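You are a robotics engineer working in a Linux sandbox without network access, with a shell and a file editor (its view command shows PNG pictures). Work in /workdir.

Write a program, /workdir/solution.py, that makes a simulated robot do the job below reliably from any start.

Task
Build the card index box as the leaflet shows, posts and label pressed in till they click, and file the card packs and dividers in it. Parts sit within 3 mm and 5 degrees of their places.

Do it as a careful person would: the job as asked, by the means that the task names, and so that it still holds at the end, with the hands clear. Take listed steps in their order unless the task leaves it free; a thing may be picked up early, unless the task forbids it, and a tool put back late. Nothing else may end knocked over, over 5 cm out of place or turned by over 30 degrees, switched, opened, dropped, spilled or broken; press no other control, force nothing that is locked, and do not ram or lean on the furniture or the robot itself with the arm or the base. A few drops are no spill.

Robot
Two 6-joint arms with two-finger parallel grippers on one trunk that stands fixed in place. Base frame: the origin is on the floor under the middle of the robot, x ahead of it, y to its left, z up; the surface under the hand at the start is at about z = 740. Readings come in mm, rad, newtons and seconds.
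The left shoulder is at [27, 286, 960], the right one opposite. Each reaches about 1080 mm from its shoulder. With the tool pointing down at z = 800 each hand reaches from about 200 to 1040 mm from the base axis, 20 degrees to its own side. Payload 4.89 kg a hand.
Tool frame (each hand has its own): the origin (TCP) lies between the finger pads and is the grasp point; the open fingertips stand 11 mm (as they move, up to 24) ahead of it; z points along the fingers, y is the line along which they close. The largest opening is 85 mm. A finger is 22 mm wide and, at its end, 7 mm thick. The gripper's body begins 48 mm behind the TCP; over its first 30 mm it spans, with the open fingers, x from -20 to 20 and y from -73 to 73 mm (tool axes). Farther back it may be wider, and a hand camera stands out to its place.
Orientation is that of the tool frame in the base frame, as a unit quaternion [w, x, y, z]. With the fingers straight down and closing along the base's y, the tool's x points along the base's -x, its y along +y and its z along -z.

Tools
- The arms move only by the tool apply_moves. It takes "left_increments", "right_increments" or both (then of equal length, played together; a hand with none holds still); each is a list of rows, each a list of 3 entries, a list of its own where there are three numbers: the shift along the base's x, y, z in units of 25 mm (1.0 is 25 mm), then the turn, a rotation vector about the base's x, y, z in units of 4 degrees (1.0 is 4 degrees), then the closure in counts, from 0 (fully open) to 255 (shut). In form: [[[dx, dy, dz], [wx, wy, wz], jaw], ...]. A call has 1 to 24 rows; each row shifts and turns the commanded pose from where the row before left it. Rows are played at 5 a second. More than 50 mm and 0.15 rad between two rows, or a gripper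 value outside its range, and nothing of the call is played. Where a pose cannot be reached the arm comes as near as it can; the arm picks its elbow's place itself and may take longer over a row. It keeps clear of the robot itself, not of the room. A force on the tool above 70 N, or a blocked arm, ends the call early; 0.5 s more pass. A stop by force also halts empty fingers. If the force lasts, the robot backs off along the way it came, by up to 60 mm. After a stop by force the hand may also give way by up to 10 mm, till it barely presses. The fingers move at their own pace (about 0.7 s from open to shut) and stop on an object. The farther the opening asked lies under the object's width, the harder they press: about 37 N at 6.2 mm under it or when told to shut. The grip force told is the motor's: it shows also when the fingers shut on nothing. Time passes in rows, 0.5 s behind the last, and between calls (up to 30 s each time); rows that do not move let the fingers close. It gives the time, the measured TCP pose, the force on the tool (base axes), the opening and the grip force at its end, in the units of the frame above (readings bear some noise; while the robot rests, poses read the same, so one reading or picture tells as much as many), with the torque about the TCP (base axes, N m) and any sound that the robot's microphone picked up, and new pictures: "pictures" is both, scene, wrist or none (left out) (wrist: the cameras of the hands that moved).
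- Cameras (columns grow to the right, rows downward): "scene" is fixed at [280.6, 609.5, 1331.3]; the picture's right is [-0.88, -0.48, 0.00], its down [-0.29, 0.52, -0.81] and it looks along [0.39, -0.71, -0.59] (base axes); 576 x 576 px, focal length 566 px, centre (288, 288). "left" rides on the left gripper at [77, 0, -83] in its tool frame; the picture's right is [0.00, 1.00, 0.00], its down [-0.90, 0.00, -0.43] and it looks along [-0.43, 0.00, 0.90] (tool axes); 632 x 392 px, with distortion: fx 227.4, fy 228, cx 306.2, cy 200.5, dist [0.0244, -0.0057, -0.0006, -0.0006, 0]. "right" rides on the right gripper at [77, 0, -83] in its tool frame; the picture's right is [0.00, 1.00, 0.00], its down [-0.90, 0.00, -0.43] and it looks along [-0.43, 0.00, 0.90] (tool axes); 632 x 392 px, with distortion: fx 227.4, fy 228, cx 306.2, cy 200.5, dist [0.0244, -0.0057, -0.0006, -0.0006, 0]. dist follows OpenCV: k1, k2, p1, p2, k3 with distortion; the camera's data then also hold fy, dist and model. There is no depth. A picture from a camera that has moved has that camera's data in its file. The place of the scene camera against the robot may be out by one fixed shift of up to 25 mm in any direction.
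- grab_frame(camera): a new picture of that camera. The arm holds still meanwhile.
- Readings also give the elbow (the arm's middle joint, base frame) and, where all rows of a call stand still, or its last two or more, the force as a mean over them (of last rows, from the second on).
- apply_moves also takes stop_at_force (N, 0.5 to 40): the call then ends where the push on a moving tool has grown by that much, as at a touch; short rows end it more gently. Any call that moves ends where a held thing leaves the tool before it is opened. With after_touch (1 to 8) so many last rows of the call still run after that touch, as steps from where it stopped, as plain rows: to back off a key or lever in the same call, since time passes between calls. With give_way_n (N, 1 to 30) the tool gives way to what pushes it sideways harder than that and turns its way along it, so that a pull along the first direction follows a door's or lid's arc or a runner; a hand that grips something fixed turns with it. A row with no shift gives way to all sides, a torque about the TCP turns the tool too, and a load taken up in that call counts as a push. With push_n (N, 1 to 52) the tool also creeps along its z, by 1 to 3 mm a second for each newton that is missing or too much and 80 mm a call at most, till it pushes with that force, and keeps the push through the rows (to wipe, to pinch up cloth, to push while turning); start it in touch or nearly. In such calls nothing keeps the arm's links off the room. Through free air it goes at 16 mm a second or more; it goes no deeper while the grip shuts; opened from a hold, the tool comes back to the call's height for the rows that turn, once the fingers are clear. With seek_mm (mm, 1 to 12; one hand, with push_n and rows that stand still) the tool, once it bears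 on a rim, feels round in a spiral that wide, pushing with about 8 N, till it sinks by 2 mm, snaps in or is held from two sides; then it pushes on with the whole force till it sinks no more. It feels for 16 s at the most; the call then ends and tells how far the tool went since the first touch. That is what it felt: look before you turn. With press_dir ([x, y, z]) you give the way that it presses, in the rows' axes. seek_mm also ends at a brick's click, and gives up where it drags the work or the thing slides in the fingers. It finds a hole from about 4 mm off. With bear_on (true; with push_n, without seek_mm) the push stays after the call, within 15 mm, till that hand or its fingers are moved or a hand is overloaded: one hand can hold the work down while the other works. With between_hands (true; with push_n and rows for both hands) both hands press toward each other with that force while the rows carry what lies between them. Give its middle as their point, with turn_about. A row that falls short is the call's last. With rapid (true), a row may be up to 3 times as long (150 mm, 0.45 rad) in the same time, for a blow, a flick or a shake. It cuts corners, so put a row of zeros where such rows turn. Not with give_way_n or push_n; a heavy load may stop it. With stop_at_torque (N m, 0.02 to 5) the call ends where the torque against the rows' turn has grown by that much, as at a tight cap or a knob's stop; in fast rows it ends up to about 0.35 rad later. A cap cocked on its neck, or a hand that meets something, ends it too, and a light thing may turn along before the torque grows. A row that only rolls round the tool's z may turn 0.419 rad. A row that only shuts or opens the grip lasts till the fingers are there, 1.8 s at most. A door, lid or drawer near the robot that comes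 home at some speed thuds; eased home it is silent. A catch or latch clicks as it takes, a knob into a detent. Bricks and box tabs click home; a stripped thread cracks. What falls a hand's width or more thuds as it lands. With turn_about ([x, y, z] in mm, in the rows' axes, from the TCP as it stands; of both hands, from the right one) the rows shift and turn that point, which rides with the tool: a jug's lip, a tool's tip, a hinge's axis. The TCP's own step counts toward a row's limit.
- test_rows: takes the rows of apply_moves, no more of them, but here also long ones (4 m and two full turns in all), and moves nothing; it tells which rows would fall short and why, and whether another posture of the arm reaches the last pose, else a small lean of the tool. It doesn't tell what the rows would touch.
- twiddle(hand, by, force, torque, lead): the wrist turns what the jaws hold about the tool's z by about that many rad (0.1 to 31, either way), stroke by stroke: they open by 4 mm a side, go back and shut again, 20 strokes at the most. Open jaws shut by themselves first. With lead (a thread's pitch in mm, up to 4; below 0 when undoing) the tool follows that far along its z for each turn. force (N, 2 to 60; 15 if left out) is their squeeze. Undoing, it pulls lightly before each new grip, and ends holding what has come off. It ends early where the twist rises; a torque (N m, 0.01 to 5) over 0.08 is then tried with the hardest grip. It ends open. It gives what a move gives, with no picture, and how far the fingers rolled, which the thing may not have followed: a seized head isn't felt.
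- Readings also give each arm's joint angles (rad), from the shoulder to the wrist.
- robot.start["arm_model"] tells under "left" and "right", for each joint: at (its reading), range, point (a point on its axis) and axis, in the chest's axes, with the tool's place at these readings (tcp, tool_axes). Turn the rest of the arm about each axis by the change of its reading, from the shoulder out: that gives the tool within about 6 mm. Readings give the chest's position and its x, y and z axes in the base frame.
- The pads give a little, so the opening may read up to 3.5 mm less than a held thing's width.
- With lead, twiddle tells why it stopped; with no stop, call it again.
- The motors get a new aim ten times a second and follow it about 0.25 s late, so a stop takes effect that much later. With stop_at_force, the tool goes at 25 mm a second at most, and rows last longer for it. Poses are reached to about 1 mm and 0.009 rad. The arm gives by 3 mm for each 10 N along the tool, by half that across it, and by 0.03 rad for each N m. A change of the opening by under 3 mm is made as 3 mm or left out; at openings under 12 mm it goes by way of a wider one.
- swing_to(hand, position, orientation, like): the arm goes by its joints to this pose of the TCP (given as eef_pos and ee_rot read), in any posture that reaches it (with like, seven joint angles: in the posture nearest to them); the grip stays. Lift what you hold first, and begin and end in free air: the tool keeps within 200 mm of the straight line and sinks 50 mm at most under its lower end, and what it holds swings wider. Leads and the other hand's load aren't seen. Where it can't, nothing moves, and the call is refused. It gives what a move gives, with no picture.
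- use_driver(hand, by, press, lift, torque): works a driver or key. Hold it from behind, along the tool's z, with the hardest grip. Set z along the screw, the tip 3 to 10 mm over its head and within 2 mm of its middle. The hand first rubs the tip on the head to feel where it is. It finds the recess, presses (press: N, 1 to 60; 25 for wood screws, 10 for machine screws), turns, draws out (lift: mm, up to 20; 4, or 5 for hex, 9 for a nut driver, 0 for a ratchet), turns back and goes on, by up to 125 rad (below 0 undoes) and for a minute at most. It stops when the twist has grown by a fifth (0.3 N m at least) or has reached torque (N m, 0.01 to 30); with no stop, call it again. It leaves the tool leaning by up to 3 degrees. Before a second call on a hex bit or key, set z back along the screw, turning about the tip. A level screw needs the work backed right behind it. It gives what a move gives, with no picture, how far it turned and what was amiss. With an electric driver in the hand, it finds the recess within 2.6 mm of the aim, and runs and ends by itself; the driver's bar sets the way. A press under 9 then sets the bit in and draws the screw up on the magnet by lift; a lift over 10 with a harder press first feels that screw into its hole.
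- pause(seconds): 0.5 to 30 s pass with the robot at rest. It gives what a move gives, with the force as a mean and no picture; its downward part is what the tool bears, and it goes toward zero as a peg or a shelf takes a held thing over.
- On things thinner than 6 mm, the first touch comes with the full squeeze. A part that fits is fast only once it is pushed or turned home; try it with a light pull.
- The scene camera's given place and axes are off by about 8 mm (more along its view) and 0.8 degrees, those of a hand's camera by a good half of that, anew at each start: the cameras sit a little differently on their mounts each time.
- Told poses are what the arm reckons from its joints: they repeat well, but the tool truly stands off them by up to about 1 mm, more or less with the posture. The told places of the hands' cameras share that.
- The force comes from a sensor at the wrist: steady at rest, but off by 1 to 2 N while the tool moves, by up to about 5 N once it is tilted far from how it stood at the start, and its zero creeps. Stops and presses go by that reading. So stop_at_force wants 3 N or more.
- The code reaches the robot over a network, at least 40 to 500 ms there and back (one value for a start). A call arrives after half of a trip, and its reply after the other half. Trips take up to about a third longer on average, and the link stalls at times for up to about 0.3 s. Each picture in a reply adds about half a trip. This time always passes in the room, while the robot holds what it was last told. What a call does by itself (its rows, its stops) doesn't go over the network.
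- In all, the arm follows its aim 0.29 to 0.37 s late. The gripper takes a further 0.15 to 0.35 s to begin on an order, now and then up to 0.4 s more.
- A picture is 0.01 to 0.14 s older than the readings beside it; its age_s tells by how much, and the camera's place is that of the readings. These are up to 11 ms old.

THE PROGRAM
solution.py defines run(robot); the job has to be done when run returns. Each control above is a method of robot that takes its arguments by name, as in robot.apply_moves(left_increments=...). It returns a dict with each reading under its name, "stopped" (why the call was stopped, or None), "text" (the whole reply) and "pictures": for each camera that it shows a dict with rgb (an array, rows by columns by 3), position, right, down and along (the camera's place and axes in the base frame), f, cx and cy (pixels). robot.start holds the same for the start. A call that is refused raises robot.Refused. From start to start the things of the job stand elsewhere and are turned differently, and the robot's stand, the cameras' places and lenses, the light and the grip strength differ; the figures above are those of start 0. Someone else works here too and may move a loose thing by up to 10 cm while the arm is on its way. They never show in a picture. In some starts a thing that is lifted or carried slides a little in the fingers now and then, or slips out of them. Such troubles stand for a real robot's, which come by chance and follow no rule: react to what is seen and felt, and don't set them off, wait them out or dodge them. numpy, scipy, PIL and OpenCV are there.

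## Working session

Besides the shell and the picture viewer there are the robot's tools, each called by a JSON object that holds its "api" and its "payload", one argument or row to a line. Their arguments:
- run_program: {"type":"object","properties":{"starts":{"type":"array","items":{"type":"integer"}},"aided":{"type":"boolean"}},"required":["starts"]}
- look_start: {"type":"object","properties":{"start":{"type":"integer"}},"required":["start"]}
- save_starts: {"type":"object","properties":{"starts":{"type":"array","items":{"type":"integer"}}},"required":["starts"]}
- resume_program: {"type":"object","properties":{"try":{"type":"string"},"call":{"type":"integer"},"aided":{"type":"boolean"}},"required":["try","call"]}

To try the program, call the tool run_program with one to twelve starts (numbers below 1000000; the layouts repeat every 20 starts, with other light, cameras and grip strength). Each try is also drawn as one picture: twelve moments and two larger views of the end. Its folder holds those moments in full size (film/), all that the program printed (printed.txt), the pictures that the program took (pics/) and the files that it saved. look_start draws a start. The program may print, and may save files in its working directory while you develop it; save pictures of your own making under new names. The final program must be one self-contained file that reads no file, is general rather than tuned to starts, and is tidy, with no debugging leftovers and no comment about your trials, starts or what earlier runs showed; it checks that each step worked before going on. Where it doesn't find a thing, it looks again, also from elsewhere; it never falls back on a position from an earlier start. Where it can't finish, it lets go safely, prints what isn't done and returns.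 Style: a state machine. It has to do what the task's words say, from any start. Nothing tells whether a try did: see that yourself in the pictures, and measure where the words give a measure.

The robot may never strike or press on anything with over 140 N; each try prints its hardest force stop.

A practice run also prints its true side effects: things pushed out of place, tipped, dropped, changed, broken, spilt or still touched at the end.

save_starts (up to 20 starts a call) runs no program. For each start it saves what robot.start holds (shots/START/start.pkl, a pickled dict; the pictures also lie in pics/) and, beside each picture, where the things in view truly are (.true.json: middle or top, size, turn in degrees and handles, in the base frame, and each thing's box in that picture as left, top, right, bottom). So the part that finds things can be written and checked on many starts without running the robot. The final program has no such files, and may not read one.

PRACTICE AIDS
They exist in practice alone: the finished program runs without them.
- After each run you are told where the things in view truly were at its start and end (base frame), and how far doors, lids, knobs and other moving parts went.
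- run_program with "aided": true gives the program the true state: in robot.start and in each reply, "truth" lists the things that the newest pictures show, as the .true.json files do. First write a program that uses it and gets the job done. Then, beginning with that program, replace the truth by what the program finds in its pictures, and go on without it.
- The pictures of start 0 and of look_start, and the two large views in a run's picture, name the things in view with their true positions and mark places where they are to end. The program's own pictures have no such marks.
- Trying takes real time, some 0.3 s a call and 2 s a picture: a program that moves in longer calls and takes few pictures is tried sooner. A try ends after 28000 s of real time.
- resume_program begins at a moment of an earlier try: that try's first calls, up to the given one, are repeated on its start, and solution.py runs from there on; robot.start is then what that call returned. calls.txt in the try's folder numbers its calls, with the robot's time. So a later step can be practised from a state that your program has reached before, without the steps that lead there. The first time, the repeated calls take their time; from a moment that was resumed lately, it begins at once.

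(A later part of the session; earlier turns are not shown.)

```bash
cd /workdir; cat src/i_job.py
```

```text
# --------------------------------------------------------------------------
# The job
# --------------------------------------------------------------------------

MOST_VISITS = 14  # to one state for one part
OVER_ALL = TABLE + 150  # a height at which the fingers are clear of all parts
CLEARANCE = 25.0  # under a part that is carried
CORNER_INSET = 4.0  # a divider's first corner goes in this far from the end of its slit
UPRIGHT = 1.6 * DEG  # a divider that leans more may slide away
LOOSE_GAP = 6.0  # of the fingers that set a divider upright
HEAVIEST = 3.5  # N; a greater load is more than the part

# Offsets (along, across, skew) at which a part is offered again when it has not gone in
ACROSS = ((0, -1, 0), (0, 1, 0), (0, -2, 0), (0, 2, 0))
AROUND = ((0, 0, 0), (0.8, 0, 0), (-0.8, 0, 0), (0, 0.5, 0), (0, -0.5, 0), (0, 0, 0.5), (0, 0, -0.5),
          (1.6, 0, 0), (-1.6, 0, 0))


class State(Enum):
    """Each state is the method of Job that bears its name, and gives the next state."""
    CALIBRATE = auto()
    NEXT_STEP = auto()
    FIND = auto()
    GRASP = auto()
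    CARRY = auto()
    GAUGE = auto()
    ALIGN = auto()
    INSERT = auto()
    FEEL = auto()
    SEAT = auto()
    SETTLE = auto()
    RELEASE = auto()
    PRESS = auto()
    CHECK = auto()
    STRAIGHTEN = auto()
    LOST = auto()
    LOCATE = auto()
    PICK_UP = auto()
    DRAG = auto()
    LAY_DOWN = auto()
    SHOW = auto()
    HAND_OVER = auto()
    REVIEW = auto()
    GIVE_UP = auto()
    FINISH = auto()
    DONE = auto()


class Job:
    def __init__(self, robot):
        self.robot, self.kit = robot, Kit()
        self.base = self.kit.base
        self.hands = {side: Hand(robot, side, self.kit) for side in ("left", "right")}
        self.hand = self.part = None
        self.grip = None  # the tool in the part's frame, as it is meant to hold the part
        self.held = None  # the part in the tool's frame, as it was taken
        self.spare, self.tried = None, []  # the grip on a fallen part, and the tool poses tried at it
        self.visits = Counter()
        self.shaken, self.reviews = [], 0

    def run(self):
        state = State.CALIBRATE
        while state is not State.DONE:
            try:
                self.visits[state] += 1
                if self.visits[state] > MOST_VISITS:
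                    raise Trouble(f"too many attempts at the {self.part.name}")
                state = getattr(self, state.name.lower())()
            except Slipped:
                state = State.FINISH if self.visits[State.GIVE_UP] else State.LOST
            except (Trouble, self.robot.Refused) as trouble:
                print(f"Cannot go on: {trouble}.")
                state = {State.GIVE_UP: State.FINISH, State.FINISH: State.DONE}.get(state, State.GIVE_UP)
        left = [part.name for part in self.kit.parts if not part.done]
        print(f"Not done: {', '.join(left)}." if left else "The box is built and filled.")

    # ---- helpers

    def use(self, hand):
        """Parks the other hand, and goes on with this one."""
        if hand is not self.hand:
            self.other(hand).park()
            self.hand = hand

    def take_up(self, part):
        self.part, self.tried = part, []
        self.visits.clear()
        self.use(self.hands[part.kind.side])

    def note_shaking(self, *kinds):
        self.shaken = [part for part in self.kit.on(self.base)
                       if (part.kind in kinds or part in self.shaken) and part is not self.part]

    def other(self, hand):
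        return self.hands["right" if hand.side == "left" else "left"]

    def must_find(self, holder):
        view = search(self.hand, holder)
        if view is None:
            raise Trouble(f"the {holder.name} was not found")
        return view

    def seat_pose(self):
        return self.base.pose @ self.part.seat

    def best_grip(self):
        """Of the two ways round to hold the part, the one that strains the wrist less."""
        roll, part = self.hand.roll, self.part
        return min(part.grips(), key=lambda grip: max(abs(roll(self.seat_pose() @ grip)),
                                                      abs(roll(part.pose @ grip)) - 30 * DEG))

    def look_at_part(self):
        """A picture from above the part and a little to one side."""
        part = self.part
        above = levelled(part.pose, part.pose[2, 3]) @ shift(-part.grip_x, 0, 45) @ self.grip
        self.hand.travel(above @ shift(-35 if part.shape.size[0] > 100 else 0, -50 * np.sign(above[0, 1]), 0))
        return self.hand.look()

    def take_hold(self, hand):
        """Notes that the part is in this hand: square between the pads, and otherwise as it stood."""
        part = self.part
        x, _, z, _, pitch, _ = to_vector(inverse(part.pose @ self.grip) @ hand.pose)
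        part.parent, part.local = hand, inverse(self.grip @ shift(x, 0, z) @ turn(y=pitch))
        self.held = part.local

    def look_at_held(self):
        """Fits the held part and the base to a new picture, and tells whether the base is there."""
        view = self.hand.look()
        self.part.local = self.held
        fit([view], [self.part], self.part, IN_HAND, centre=shift(*self.grip[:3, 3]))
        return track(view, self.kit, self.base)

    def clear_height(self):
        """The height at which the part's foot clears all that stands between its rack and the base."""
        others = [part for part in self.kit.parts if part.known and part.parent in (self.part.rack, self.base, None)]
        return max(part.pose[2, 3] + part.shape.size[2] for part in others) + CLEARANCE

    def leading_point(self):
        """The point of the part's foot that goes in first, as a frame in the part's."""
        part = self.part
        x, y = part.shape.size[:2] / 2
        return shift(math.copysign(x, part.grip_x) * bool(part.kind.pitch), -y * bool(part.kind.lean))

    def goal(self, height):
        """Where the part is on its way in, this far from the seat."""
        kind, lead = self.part.kind, self.leading_point()
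        end = np.sign(lead[0, 3])
        slant = shift(-end * CORNER_INSET, 3 * kind.lean) @ turn(x=kind.lean, y=end * kind.pitch)
        rim = lead @ shift(z=kind.entry)
        return self.seat_pose() @ rim @ slant @ shift(z=height) @ inverse(rim)

    def tool_for(self, height):
        return self.goal(height) @ inverse(self.part.local)

    def height_over_seat(self):
        return (inverse(self.seat_pose()) @ self.part.pose @ self.leading_point())[2, 3]

    def entered(self):
        return self.height_over_seat() < self.part.kind.entry - 2.5

    def line_up(self, goal, tolerance=0.25):
        """Corrects the aim until the readings put the part's foot at the goal."""
        hand, part, lead = self.hand, self.part, self.leading_point()
        for attempt in range(6):
            foot = part.pose @ lead
            error = to_vector(inverse(foot) @ goal @ lead)
            skew = abs(error[5]) * part.shape.size[0] / 2
            if attempt and max(abs(error[0]) / 1.5, abs(error[1]), skew, abs(error[2]) / 4) < tolerance:
                return
            error[3:5] *= length(error[3:5]) > 0.5 * DEG
            error[5] *= skew > 0.2
            aim = foot @ from_vector(error) @ inverse(foot) @ hand.aim
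            hand.move(shift(z=4) @ aim, aim, speed=6)

    def advance(self, height, **options):
        """Moves the part along its own height till it is this far over the seat; False at a touch."""
        step = self.part.pose[:3, 2] * (height - self.height_over_seat())
        return self.hand.move(shift(*step) @ self.hand.aim, **options)

    def poke(self, along=0.0, across=0.0, skew=0.0):
        """Offers the part to its seat, and tells whether it went in."""
        kind = self.part.kind
        self.line_up(self.goal(kind.entry + 2) @ shift(along, across) @ turn(z=2 * skew / self.part.shape.size[0]))
        self.advance(kind.entry - 5.5, speed=GENTLE, stop_at_force=kind.push)
        return self.entered()

    def retry(self):
        """Draws the part back.  By turns, the other hand looks at it or the base is searched for anew."""
        part = self.part
        self.advance(part.kind.entry + 15, speed=CAREFUL)
        if self.visits[State.CARRY] % 2:
            self.spare = Grip(self.grip, part.shape.size[1], part.kind.opening, part.kind.depth, fit_for_use=True)
            return State.SHOW
        search(self.hand, self.base)
        return State.CARRY

    def inspect(self, pose, grip):
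        """Holds the part out at this pose for the other hand, which looks at it from behind this grip."""
        giver, taker, part = self.hand, self.other(self.hand), self.part
        giver.travel(pose)
        taker.set_opening(WIDEST)
        views, gripper = [], Body("gripper", gripper_shape(giver.gap), local=giver.pose)
        for aside in (50, 0, -50):
            taker.travel(part.pose @ grip @ shift(0, aside, -100), 0 if views else TRAVEL_HEIGHT)
            views.append(taker.look())
            views[-1].bodies = [gripper, part]
        return find_in_hand(views, part, giver)

    def set_down(self, hand):
        """Lowers what the hand holds till it touches the bare table."""
        target = shift(*MEETING) @ DOWN
        hand.travel(target)
        lowest = transform(self.part.pose, self.part.shape.points)[:, 2].min()
        hand.move(shift(z=TABLE - lowest - 20) @ target, speed=4, stop_at_force=4)

    # ---- states: getting ready

    def calibrate(self):
        kit = self.kit
        for hand, rack in ((self.hands["left"], kit.panel_rack), (self.hands["right"], kit.card_rack)):
            self.use(hand)
            for _ in range(4):
                hand.mount = hand.told_mount
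                self.must_find(self.base)
                if calibrate_camera(hand):
                    break
            else:
                raise Trouble(f"the {hand.side} camera could not be calibrated")
            view = self.must_find(rack)
        note_loose_packs(view, kit)
        kit.back = (kit.card_rack.pose[0, 3] + kit.panel_rack.pose[0, 3]) / 2 + LEAFLET_BEHIND
        return State.NEXT_STEP

    def next_step(self):
        waiting = [part for part in self.kit.parts if not part.done]
        if not waiting:
            return State.REVIEW
        self.take_up(waiting[0])
        self.note_shaking(DIVIDER)
        return State.FIND

    # ---- states: fetching a part

    def find(self):
        part = self.part
        self.grip = self.best_grip()
        self.hand.set_opening(part.kind.opening)
        view = self.look_at_part()
        if part.parent is None:
            if track(view, self.kit, part):
                return State.GRASP
        elif not track(view, self.kit, part.parent):
            self.must_find(part.parent)
            return State.FIND
        else:
            part.local = part.slot
            if stands_in_place(view, part):
                return State.GRASP
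        part.parent, part.local, part.last_seen = None, None, part.pose
        return State.FIND if part.kind is PACK and search(self.hand, part) else State.LOCATE

    def grasp(self):
        hand, part = self.hand, self.part
        part.attach(part.parent, levelled(part.pose, part.pose[2, 3]))
        target = part.pose @ self.grip
        hand.move(shift(z=45) @ target, speed=25)
        if not (hand.move(target, speed=5, stop_at_force=8) and hand.close_on(part.shape.size[1])):
            return State.LOST
        self.take_hold(hand)
        hand.move(shift(z=20) @ hand.aim, speed=5)
        return State.CARRY

    def carry(self):
        target = self.tool_for(self.clear_height() - self.seat_pose()[2, 3])
        self.hand.travel(target, target[2, 3])
        if self.look_at_held():
            return State.GAUGE
        self.must_find(self.base)
        return State.CARRY

    # ---- states: putting it in

    def gauge(self):
        """Touches the rim beside the seat, which tells how far the part sticks out of the fingers."""
        part, entry = self.part, self.part.kind.entry
        beside = shift(y=-5.5 if part.kind is PACK else -3.5)
        self.hand.move(self.goal(entry + 16) @ beside @ inverse(part.local), speed=10, stop_at_force=5)
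        self.line_up(self.goal(entry + 12) @ beside, 0.6)
        if self.advance(entry - 4, speed=GENTLE, stop_at_force=4):
            return self.retry()
        slide = self.height_over_seat() - entry
        if abs(slide) > 0.8:
            part.local = self.held = self.held @ shift(z=-slide)
        return State.ALIGN

    def align(self):
        self.hand.move(shift(z=4) @ self.hand.aim, self.tool_for(self.part.kind.entry + 8), speed=10)
        return State.INSERT if self.look_at_held() else self.retry()

    def insert(self):
        self.hand.clicked = False
        return State.SEAT if self.poke() else State.FEEL

    def feel(self):
        """Feels for the seat round the place where the part has met the rim."""
        kind = self.part.kind
        if kind.clicks:
            self.hand.play(self.hand.still(2), push_n=8, seek_mm=4)
        else:
            any(self.poke(*offset) for offset in (ACROSS if kind.pitch else AROUND))
        return State.SEAT if self.entered() else self.retry()

    def seat(self):
        hand, part = self.hand, self.part
        if part.kind.pitch:
            lead = self.leading_point()
            end = np.sign(lead[0, 3])
            self.advance(2.5, speed=2)
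            along = self.seat_pose()[:3, 0] * end
            hand.move(shift(*along * (CORNER_INSET + 1.5)) @ hand.aim, speed=0.5, stop_at_force=3)
            corner = part.pose @ lead @ shift(z=part.kind.entry - self.height_over_seat())
            hand.move(*(corner @ turn(y=-end * part.kind.pitch * share) @ inverse(corner) @ hand.aim
                        for share in (1 / 3, 2 / 3, 1)))
        if self.height_over_seat() > 8:
            self.advance(4, speed=3, stop_at_force=9)
        self.advance(-2, speed=1, stop_at_force=part.kind.push + 2)
        if not hand.clicked and self.height_over_seat() > (5.5 if part.kind.clicks else 2.0):
            return self.retry()
        return State.SETTLE if part.kind is PACK else State.RELEASE

    def settle(self):
        """A pack has play in its bay.  It is left at the front, clear of the divider behind it."""
        hand, part = self.hand, self.part
        if not track(hand.look(), self.kit, self.base):
            return self.retry()
        seat, lead = self.seat_pose(), self.leading_point()
        x = transform(inverse(seat), part.pose[:3, 3])[0]
        goal = seat @ shift(x, -1.0, 0.3) @ lead @ turn(x=part.kind.lean) @ inverse(lead)
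        hand.home_in(goal @ inverse(part.local), speed=1)
        return State.RELEASE

    def release(self):
        hand, part = self.hand, self.part
        part.parent, part.local = self.base, part.seat
        hand.open_to(part.shape.size[1] + (4 if part.kind.lean else 6))
        hand.move(hand.aim @ shift(z=-part.kind.depth - 6), speed=5)
        return State.PRESS if part.kind.clicks and not hand.clicked else State.CHECK

    def press(self):
        """Presses on the part with the shut fingers, harder and harder till it clicks."""
        hand, part = self.hand, self.part
        top = self.seat_pose() @ shift(z=fingertip_reach(0) + part.shape.size[2] - self.grip[2, 3]) @ self.grip
        hand.set_opening(0)
        hand.travel(shift(z=12) @ top)
        hand.open_to(0)
        hand.move(shift(z=-1) @ top, speed=3, stop_at_force=5)
        for force in (14, 22, 30, 38, 46, 52):
            if not hand.clicked:
                relief = shift(*hand.force[:2] / SIDE_STIFFNESS)
                hand.play(hand.rows_to(relief @ hand.aim, FAST) + hand.still(6), push_n=force)
        home = hand.clicked or abs(hand.pose[2, 3] - top[2, 3]) < 1.2
        hand.move(shift(z=30) @ hand.aim, speed=CAREFUL)
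        return State.CHECK if home else State.LOST

    def check(self):
        """Looks whether the part stands in its seat."""
        part = self.part
        self.hand.set_opening(part.kind.opening)
        view = self.look_at_part()
        if not track(view, self.kit, self.base):
            self.must_find(self.base)
            return State.CHECK
        if not (is_filed(view, part) if part.kind is DIVIDER else stands_in_place(view, part)):
            return State.LOST
        part.local, part.done = part.seat, True
        return State.STRAIGHTEN if part.kind is DIVIDER else State.NEXT_STEP

    def straighten(self):
        """A divider stays upright only if it is let go at rest.  The fingers, a little open, turn
        about its tab till they pinch it lightly, and then free it by turning back slowly."""
        hand, part = self.hand, self.part
        hand.set_opening(part.kind.opening)
        hand.travel(self.seat_pose() @ shift(z=25) @ self.grip)
        hand.play(hand.still(8))
        view = hand.look()
        if not track(view, self.kit, self.base):
            return State.CHECK
        if abs(lean_of(view, part)) < UPRIGHT:
            return State.NEXT_STEP
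        if self.visits[State.STRAIGHTEN] == MOST_VISITS:
            print(f"The {part.name} does not stay upright.")
            return State.NEXT_STEP
        self.note_shaking(DIVIDER)
        if hand.move(self.seat_pose() @ self.grip, speed=5, stop_at_force=6):
            hand.open_to(LOOSE_GAP)
            hand.home_in(hand.aim @ turn(z=7 * DEG), speed=5)
            for _ in range(12):
                if hand.squeeze < 0.8:
                    hand.move(hand.aim @ turn(z=0.6 * DEG))
            pinch = hand.aim
            hand.move(*(pinch @ turn(z=-back * DEG) for back in np.arange(0.25, 6, 0.25)))
            hand.open_to(LOOSE_GAP + 10)
        hand.move(shift(z=20) @ hand.aim, speed=5)
        return State.STRAIGHTEN

    # ---- states: getting a lost part back

    def lost(self):
        part = self.part
        part.parent, part.local, part.last_seen, part.done = None, None, part.pose, False
        for hand in (self.other(self.hand), self.hand):
            hand.let_go()
        self.other(self.hand).park()
        self.note_shaking(DIVIDER, PACK)
        return State.LOCATE

    def locate(self):
        """Finds the part.  It may have fallen back into its slot, or right into its seat."""
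        part = self.part
        if not look_for(self.hand, part):
            raise Trouble(f"the {part.name} was not found")
        if sits_at(part, part.rack.pose @ part.slot, 3) and self.visits[State.FIND] < 5:
            part.parent, part.local = part.rack, part.slot
            return State.FIND
        if not sits_at(part, self.seat_pose(), part.kind.entry - 1 if part.kind.clicks else 1.5):
            return State.PICK_UP
        part.parent, part.local, part.done = self.base, part.seat, not part.kind.clicks
        self.grip, self.hand.clicked = self.best_grip(), False
        return State.PRESS if part.kind.clicks else State.STRAIGHTEN if part.kind is DIVIDER else State.NEXT_STEP

    def pick_up(self):
        """Takes the part as it lies.  The open fingertips feel for the floor under it."""
        hand, part = self.hand, self.part
        grip = self.spare = plan_grip(hand, self.other(hand), part, self.tried)
        if grip is None:
            return State.DRAG
        target = part.pose @ grip.tool
        self.tried.append(target)
        growth = fingertip_reach(grip.width) - fingertip_reach(grip.opening)
        hand.set_opening(grip.opening)
        hand.travel(target @ shift(z=-max(50, (OVER_ALL - target[2, 3]) / -target[2, 2])))
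        unloaded = hand.load()
        if not hand.move(target @ shift(z=-grip.depth - 10), speed=CAREFUL, stop_at_force=6):
            return State.LOST
        hand.home_in(hand.aim, speed=5)
        hand.move(hand.aim @ shift(z=grip.depth + 10 + growth + 2), speed=2, stop_at_force=4)
        if (inverse(target) @ hand.pose)[2, 3] < growth - grip.depth - 3:
            return State.LOST
        hand.move(hand.aim @ shift(z=-max(growth - 0.7, 0)))
        if not hand.close_on(grip.width):
            return State.LOST
        part.attach(hand, part.pose)
        taken = hand.aim
        if hand.move(shift(z=25) @ taken, speed=4, stop_at_force=10) and hand.load() - unloaded < HEAVIEST:
            return State.SHOW
        hand.move(taken, speed=4, stop_at_force=15)
        return State.LOST

    def drag(self):
        """Slides a part, under the fingertips, out of a place that is too narrow for a grip."""
        hand, part = self.hand, self.part
        plan = plan_drag(hand, part)
        if plan is None:
            raise Trouble(f"the {part.name} lies where it cannot be taken")
        tool, step = plan
        hand.set_opening(DRAG_GAP)
        hand.travel(shift(z=OVER_ALL - tool[2, 3]) @ tool)
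        if hand.move(shift(z=15) @ tool, speed=CAREFUL, stop_at_force=6):
            hand.move(shift(z=-10) @ tool, speed=2, stop_at_force=4)
            hand.move(step @ hand.aim, speed=4, push_n=6, stop_at_force=12)
            part.local = hand.pose @ inverse(tool) @ part.pose
        return State.LOST

    def lay_down(self):
        """Puts the part on the bare table, where it can be taken in a better way."""
        self.set_down(self.hand)
        return State.LOST

    def show(self):
        """The other hand looks at how the part lies in the fingers."""
        giver, taker, grip = self.hand, self.other(self.hand), self.spare
        poses = meeting(giver, taker, self.part, grip)
        seen = poses is not None and self.inspect(*poses)
        if seen and not grip.fit_for_use:
            self.grip = poses[1]
            return State.HAND_OVER
        taker.park()
        if not (grip.fit_for_use and (seen or self.visits[State.SHOW] < 3)):
            return State.LAY_DOWN
        self.grip = grip.tool
        self.take_hold(giver)
        return State.CARRY

    def hand_over(self):
        giver, taker, part = self.hand, self.other(self.hand), self.part
        target, width = part.pose @ self.grip, part.shape.size[1]
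        taker.set_opening(width + 14)
        taker.move(target @ shift(z=-100), speed=CAREFUL)
        taker.home_in(target @ shift(z=-part.kind.depth - 12), speed=CAREFUL)
        if not (taker.move(taker.aim @ shift(z=part.kind.depth + 12), speed=3, stop_at_force=5)
                and taker.close_on(width)):
            taker.let_go()
            return State.SHOW
        self.take_hold(taker)
        giver.let_go()
        self.use(taker)
        return State.CARRY

    # ---- states: ending

    def review(self):
        """Looks once more at each part that later work may have shaken."""
        self.reviews += 1
        if not self.shaken or self.reviews > 2 * MOST_VISITS:
            return State.FINISH
        self.take_up(self.shaken.pop())
        self.grip = self.best_grip()
        return State.CHECK

    def give_up(self):
        for hand in self.hands.values():
            if self.part is not None and self.part.parent is not hand:
                hand.let_go()
                hand.park()
        if self.part is not None and isinstance(self.part.parent, Hand):
            self.set_down(self.part.parent)
            self.part.parent.let_go()
        return State.FINISH

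    def finish(self):
        for hand in self.hands.values():
            hand.park()
        return State.DONE


def run(robot):
    Job(robot).run()
```

```bash
cd /workdir; cat src/a_geometry.py src/b_shapes.py src/d_kit.py
```

```text
import copy
import math
from collections import Counter
from dataclasses import dataclass
from enum import Enum, auto
from itertools import product

import cv2
import numpy as np
from scipy.ndimage import gaussian_filter1d, maximum_filter, maximum_filter1d
from scipy.optimize import least_squares
from scipy.spatial.transform import Rotation
from scipy.stats import qmc

# --------------------------------------------------------------------------
# Poses: 4 x 4 matrices, in millimetres and radians
# --------------------------------------------------------------------------

DEG = math.pi / 180
EX, EY, EZ = np.eye(3)
DOWN = np.diag([-1.0, 1.0, -1.0, 1.0])  # fingers down, hand camera on the robot's side


def shift(x=0.0, y=0.0, z=0.0):
    pose = np.eye(4)
    pose[:3, 3] = x, y, z
    return pose


def turn(x=0.0, y=0.0, z=0.0):
    pose = np.eye(4)
    pose[:3, :3] = Rotation.from_rotvec([x, y, z]).as_matrix()
    return pose


def from_vector(vector):
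    return shift(*vector[:3]) @ turn(*vector[3:])


def to_vector(pose):
    return np.r_[pose[:3, 3], Rotation.from_matrix(pose[:3, :3]).as_rotvec()]


def inverse(pose):
    result = np.eye(4)
    result[:3, :3] = pose[:3, :3].T
    result[:3, 3] = -pose[:3, :3].T @ pose[:3, 3]
    return result


def transform(pose, points):
    return np.asarray(points, float) @ pose[:3, :3].T + pose[:3, 3]


def heading(pose):
    return math.atan2(pose[1, 0], pose[0, 0])


def levelled(pose, z):
    """The pose set upright at height z."""
    return shift(pose[0, 3], pose[1, 3], z) @ turn(z=heading(pose))


def length(vector):
    return float(np.linalg.norm(vector))


def unit(vectors):
    vectors = np.asarray(vectors, float)
    return vectors / np.maximum(np.linalg.norm(vectors, axis=-1, keepdims=True), 1e-9)


# --------------------------------------------------------------------------
# Shapes of the kit.  Each has its origin in the middle of its foot, x along
# its length, y from front to back and z up.
# --------------------------------------------------------------------------

class Shape:
    """The edges that a camera can see of a thing, and the boxes that hide others."""

    def __init__(self, size, spacing, line=None):
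        self.size = np.array(size, float)
        self.line = line  # the height of a faint line on its faces, which tells its top from its foot
        self.spacing = spacing
        self.boxes = []
        self.rows = []

    def edge(self, a, b, face1, face2, dark=(0, 0, 0), marked=False):
        """Samples along an edge between two faces.  `dark` points to its darker side;
        a marked edge shows even where it is no outline."""
        a, b = np.array(a, float), np.array(b, float)
        span = length(b - a)
        margin = min(1.0, span / 4)
        count = max(2, round((span - 2 * margin) / self.spacing))
        for at in margin + (span - 2 * margin) * (np.arange(count) + 0.5) / count:
            self.rows.append(np.r_[a + (b - a) * at / span, (b - a) / span, face1, face2, dark, marked])

    def box(self, low, high):
        self.boxes.append((np.array(low, float), np.array(high, float)))

    def prism(self, outline, axis, low, high, dark=False):
        """The edges of an anticlockwise outline drawn out along z (axis 2) or y (axis 1)."""
        plane = np.array([EX, EY if axis == 2 else EZ])
        along = np.eye(3)[axis]
        outline = np.array(outline, float)
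        sides = np.roll(outline, -1, 0) - outline
        normals = np.c_[sides[:, 1], -sides[:, 0]] / np.linalg.norm(sides, axis=1)[:, None]
        for i, (corner, side, normal) in enumerate(zip(outline @ plane, sides @ plane, normals @ plane)):
            for level, cap in ((low, -along), (high, along)):
                start = corner + level * along
                self.edge(start, start + side, cap, normal, -(cap + normal) * dark)
            before = normals[i - 1] @ plane
            if before @ side < 0:
                self.edge(corner + low * along, corner + high * along, before, normal, -(before + normal) * dark)

    def block(self, dark=False):
        x, y, z = self.size
        self.box((-x / 2, -y / 2, 0), (x / 2, y / 2, z))
        self.prism(rectangle(0, 0, x, y), 2, 0, z, dark)

    def hole(self, x, y, width, depth, marked=True):
        corners = np.c_[rectangle(x, y, width, depth), np.full(4, self.size[2])]
        for a, b in zip(corners, np.roll(corners, -1, 0)):
            if length(b - a) > 3:
                inward = np.cross(EZ, b - a) / length(b - a)
                self.edge(a, b, EZ, EZ, inward, marked)

    def distance(self, points):
        """How far the points are from the shape; below zero inside it."""
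        beyond = np.array([np.maximum(low - points, points - high) for low, high in self.boxes])
        return (np.linalg.norm(np.maximum(beyond, 0), axis=-1) + np.minimum(beyond.max(-1), 0)).min(0)

    def done(self):
        rows = np.array(self.rows)
        self.points, self.tangents, self.face1, self.face2, self.dark = np.split(rows[:, :15], 5, axis=1)
        self.marked = rows[:, 15] > 0
        self.core = np.r_[self.size[:2], self.boxes[0][1][2]]  # its size without a tab
        self.middle = EZ * self.core[2] / 2
        self.inner = self.middle + self.core * 0.8 * (qmc.Sobol(3, seed=0).random(64) - 0.5)
        return self


def rectangle(x, y, width, depth):
    return np.array([[-1, -1], [1, -1], [1, 1], [-1, 1]]) * [width / 2, depth / 2] + [x, y]


BASE_TOP = 16.0
RACK_FLOOR, SOCKET_FLOOR, BAY_FLOOR = 6.0, 8.0, 12.0  # heights at which the parts stand
POST_X, POST_FRONT, POST_BACK = 75.0, -54.6, 69.6
LABEL_Y = -74.7
SLIT_Y = (29.5, -6.6, -42.6)
SLIT_PLAY = 0.4  # on each side of a divider
BAY_Y = (47.5, 11.4, -24.6)
TAB_FOOT = 80.0
BAND_WIDTH = 26.0


def base_shape():
    shape = Shape((178, 167, BASE_TOP), 2.5)
    shape.block(dark=True)
    for x in (-POST_X, POST_X):
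        for y in (POST_FRONT, POST_BACK):
            shape.hole(x, y, 16.3, 16.3)
    shape.hole(0, LABEL_Y, 50.3, 5.3)
    for slit, bay in zip(SLIT_Y, BAY_Y):
        shape.hole(0, slit, 128.4, 2.4)
        shape.hole(0, bay, 129, 24, marked=False)
    return shape.done()


def rack_shape(height, parts):
    shape = Shape((170, 290, height), 3)
    shape.block(dark=True)
    for part in parts:
        shape.hole(*part.slot[:2, 3], *(part.shape.size[:2] + part.kind.slack))
    return shape.done()


def post_shape():
    shape = Shape((16, 16, 68), 1.5)
    side = np.array([[-8, -8], [-1.85, -8], [-1.85, -4], [1.85, -4], [1.85, -8]])
    quarter = np.array([[0, 1], [-1, 0]])
    outline = np.vstack([side @ np.linalg.matrix_power(quarter, i) for i in range(4)])
    shape.prism(outline, 2, 0, 68)
    shape.box((-4, -4, 0), (4, 4, 68))
    for corner in rectangle(0, 0, 2, 2):
        low, high = np.sort([corner * 1.85, corner * 8], axis=0)
        shape.box((*low, 0), (*high, 68))
    return shape.done()


def label_shape():
    shape = Shape((50, 5, 34), 1.5)
    shape.block()
    for side in (-1, 1):
        card = np.insert(rectangle(0, 20.5, 43, 22), 1, 2.5 * side, axis=1)
        for a, b in zip(card, np.roll(card, -1, 0)):
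            shape.edge(a, b, EY * side, EY * side, unit(np.cross(EY, b - a)), marked=True)
    return shape.done()


def panel_shape(span):
    shape = Shape((span, 3, 58), 2.5, line=52)
    shape.block()
    return shape.done()


def divider_shape(tab):
    shape = Shape((127, 2, 98), 2.5)
    outline = [(-63.5, 0), (63.5, 0), (63.5, TAB_FOOT), (tab + 21.5, TAB_FOOT), (tab + 18.5, 98),
               (tab - 18.5, 98), (tab - 21.5, TAB_FOOT), (-63.5, TAB_FOOT)]
    shape.prism([p for p, q in zip(outline, outline[1:] + outline[:1]) if p != q], 1, -1, 1)
    shape.box((-63.5, -1, 0), (63.5, 1, TAB_FOOT))
    shape.box((tab - 18.5, -1, TAB_FOOT), (tab + 18.5, 1, 98))
    return shape.done()


def pack_shape():
    shape = Shape((127, 22, 76), 3, line=7)
    shape.block()
    for x in (-BAND_WIDTH / 2, BAND_WIDTH / 2):
        shape.edge((x, -11, 76), (x, 11, 76), EZ, EZ, marked=True)
        for side in (-1, 1):
            shape.edge((x, 11 * side, 0), (x, 11 * side, 76), EY * side, EY * side, marked=True)
    return shape.done()


def fingertip_reach(gap):
    """How far the fingertips stand ahead of the TCP at this opening."""
    return math.sqrt(57.15 ** 2 - (gap / 2 - 6) ** 2) - 33.0


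def pads_shape(gap):
    """The outlines of the fingers' inner faces, in the tool's frame."""
    shape, tip = Shape((22, gap, 37), 1.0), fingertip_reach(gap)
    for side in (-1, 1):
        corner = (-11, side * gap / 2, tip)
        shape.edge(corner, corner + 22 * EX, -side * EY, EZ)
        shape.edge(corner, corner - 30 * EZ, -side * EY, -EX)
    shape.box((0, 0, 0), (0, 0, 0))
    return shape.done()


def gripper_shape(gap):
    """What a gripper hides, in the tool's frame."""
    shape, tip = Shape((42, 140, 110), 1.0), fingertip_reach(gap)
    shape.box((-21, -70, -110), (21, 70, -36))
    for side in (-1, 1):
        for x, near, far, top, bottom in ((11, 0, 7, -38, 0), (10, 7, 14, -38, -4), (18, 1, 22, -60, -37),
                                          (15, 14, 42, -75, -40), (15, 30, 62, -110, -58)):
            low, high = sorted((side * (gap / 2 + near), side * (gap / 2 + far)))
            shape.box((-x, low, tip + top), (x, high, tip + bottom))
    return shape


class Body:
    """A thing of the job.  Its pose is kept in the frame of what holds it: a rack, the
    base, a hand, or nothing (the room)."""

    def __init__(self, name, shape, paint=None, parent=None, local=None):
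        self.name, self.shape, self.paint, self.parent, self.local = name, shape, paint, parent, local

    @property
    def known(self):
        return self.local is not None and (not isinstance(self.parent, Body) or self.parent.known)

    @property
    def pose(self):
        return self.local if self.parent is None else self.parent.pose @ self.local

    def attach(self, parent, pose):
        self.parent = parent
        self.local = pose if parent is None else inverse(parent.pose) @ pose


# --------------------------------------------------------------------------
# The kit, and the steps of the leaflet
# --------------------------------------------------------------------------

TABLE = 740.0

# Chroma of each colour, against that of the table.
PAINT = {"base": (0.21, -0.11), "post": (0.31, -0.45), "label": (0.2, -0.75), "panel": (0.08, -0.16),
         "green pack": (-0.24, -0.31), "blue pack": (-0.21, 0.23), "pink pack": (0.34, 0.12),
         "green divider": (-0.72, -0.46), "blue divider": (-0.35, 0.65), "red divider": (0.8, 0.0)}


@dataclass(frozen=True)
class Kind:
    """How the parts of one kind are handled."""
    side: str  # the hand that fetches them
    depth: float  # how far the fingertips reach below the top
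    opening: float  # of the fingers on the way to the part
    entry: float  # height over the seat at which the part meets what guides it
    push: float  # N with which it is slid in
    slack: tuple  # by how much its slot in the rack is longer and wider
    sway: float  # how far it may lean in a slot
    lean: float = 0.0  # it goes in leaning forward, which leaves room for the finger behind it
    pitch: float = 0.0  # it goes in with one corner first
    clicks: bool = False


POST = Kind("right", 22, 32, 8, 6, (1.5, 1.5), 0.01, clicks=True)
LABEL = Kind("right", 14, 22, 8, 6, (1.5, 1.0), 0.03, clicks=True)
PANEL = Kind("left", 17, 20, 60, 4, (2.0, 0.6), 0.05)
PACK = Kind("right", 12, 36, 4, 5, (2.0, 2.0), 0.005, lean=6.5 * DEG)
DIVIDER = Kind("left", 14, 28, 8, 4, (2.0, 0.6), 0.05, pitch=5 * DEG)


class Part(Body):
    """A part, with its slot in a rack and its seat in the base."""

    def __init__(self, name, kind, shape, paint, rack, slot, seat, grip_x=0.0):
        super().__init__(name, shape, np.array(PAINT[paint]), rack, shift(*slot, RACK_FLOOR))
        self.kind, self.rack, self.slot, self.seat, self.grip_x = kind, rack, self.local, seat, grip_x
        self.done = False
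        self.last_seen = None  # its pose before it was lost

    def grips(self):
        """The tool in the part's frame, for the two ways round to hold it from above by its faces."""
        height = self.shape.size[2] - self.kind.depth + fingertip_reach(self.shape.size[1])
        return [shift(self.grip_x, 0, height) @ turn(z=yaw) @ DOWN for yaw in (0, math.pi)]


class Kit:
    def __init__(self):
        self.base = Body("base", base_shape(), np.array(PAINT["base"]))
        self.card_rack = Body("card rack", None)
        self.panel_rack = Body("panel rack", None)
        self.parts = [*self.posts(), self.label(), *self.panels(), *self.cards()]
        for rack, height in ((self.card_rack, 14), (self.panel_rack, 18)):
            rack.shape = rack_shape(height, self.on(rack))
        self.holders = [self.base, self.card_rack, self.panel_rack]
        self.bodies = [*self.holders, *self.parts]
        self.back = None  # the x at which the leaflet stands

    def posts(self):
        corners = [(x, y) for y in (POST_BACK, POST_FRONT) for x in (-POST_X, POST_X)]
        for number, (slot_x, (x, y)) in enumerate(zip((-66, -22, 22, 66), corners), 1):
            yield Part(f"post {number}", POST, post_shape(), "post", self.card_rack, (slot_x, -60),
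                       shift(x, y, SOCKET_FLOOR))

    def label(self):
        return Part("label holder", LABEL, label_shape(), "label", self.card_rack, (0, -118),
                    shift(0, LABEL_Y, SOCKET_FLOOR))

    def panels(self):
        middle = (POST_FRONT + POST_BACK) / 2
        for name, span, slot_y, seat in (("back", 141, -126, shift(0, POST_BACK, BASE_TOP)),
                                         ("front", 141, -42, shift(0, POST_FRONT, BASE_TOP)),
                                         ("left", 115, -84, shift(-POST_X, middle, BASE_TOP) @ turn(z=90 * DEG)),
                                         ("right", 115, 0, shift(POST_X, middle, BASE_TOP) @ turn(z=-90 * DEG))):
            yield Part(f"{name} panel", PANEL, panel_shape(span), "panel", self.panel_rack,
                       (0, slot_y), seat)

    def cards(self):
        """From the back to the front: a pack, then the divider before it."""
        for row, (pack, divider) in enumerate((("green", "green"), ("blue", "blue"), ("pink", "red"))):
            pack, divider, tab = f"{pack} pack", f"{divider} divider", 42 * (1 - row)
            yield Part(pack, PACK, pack_shape(), pack, self.card_rack, (0, 2 + 56 * row),
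                       shift(0, BAY_Y[row], BAY_FLOOR), grip_x=42 if row == 2 else 0)
            yield Part(divider, DIVIDER, divider_shape(tab), divider, self.panel_rack, (0, 126 - 42 * row),
                       shift(0, SLIT_Y[row], SOCKET_FLOOR), grip_x=tab)

    def on(self, holder):
        return [part for part in self.parts if part.parent is holder]

    def others(self, part):
        return [other for other in self.parts if other.known and other is not part]
```

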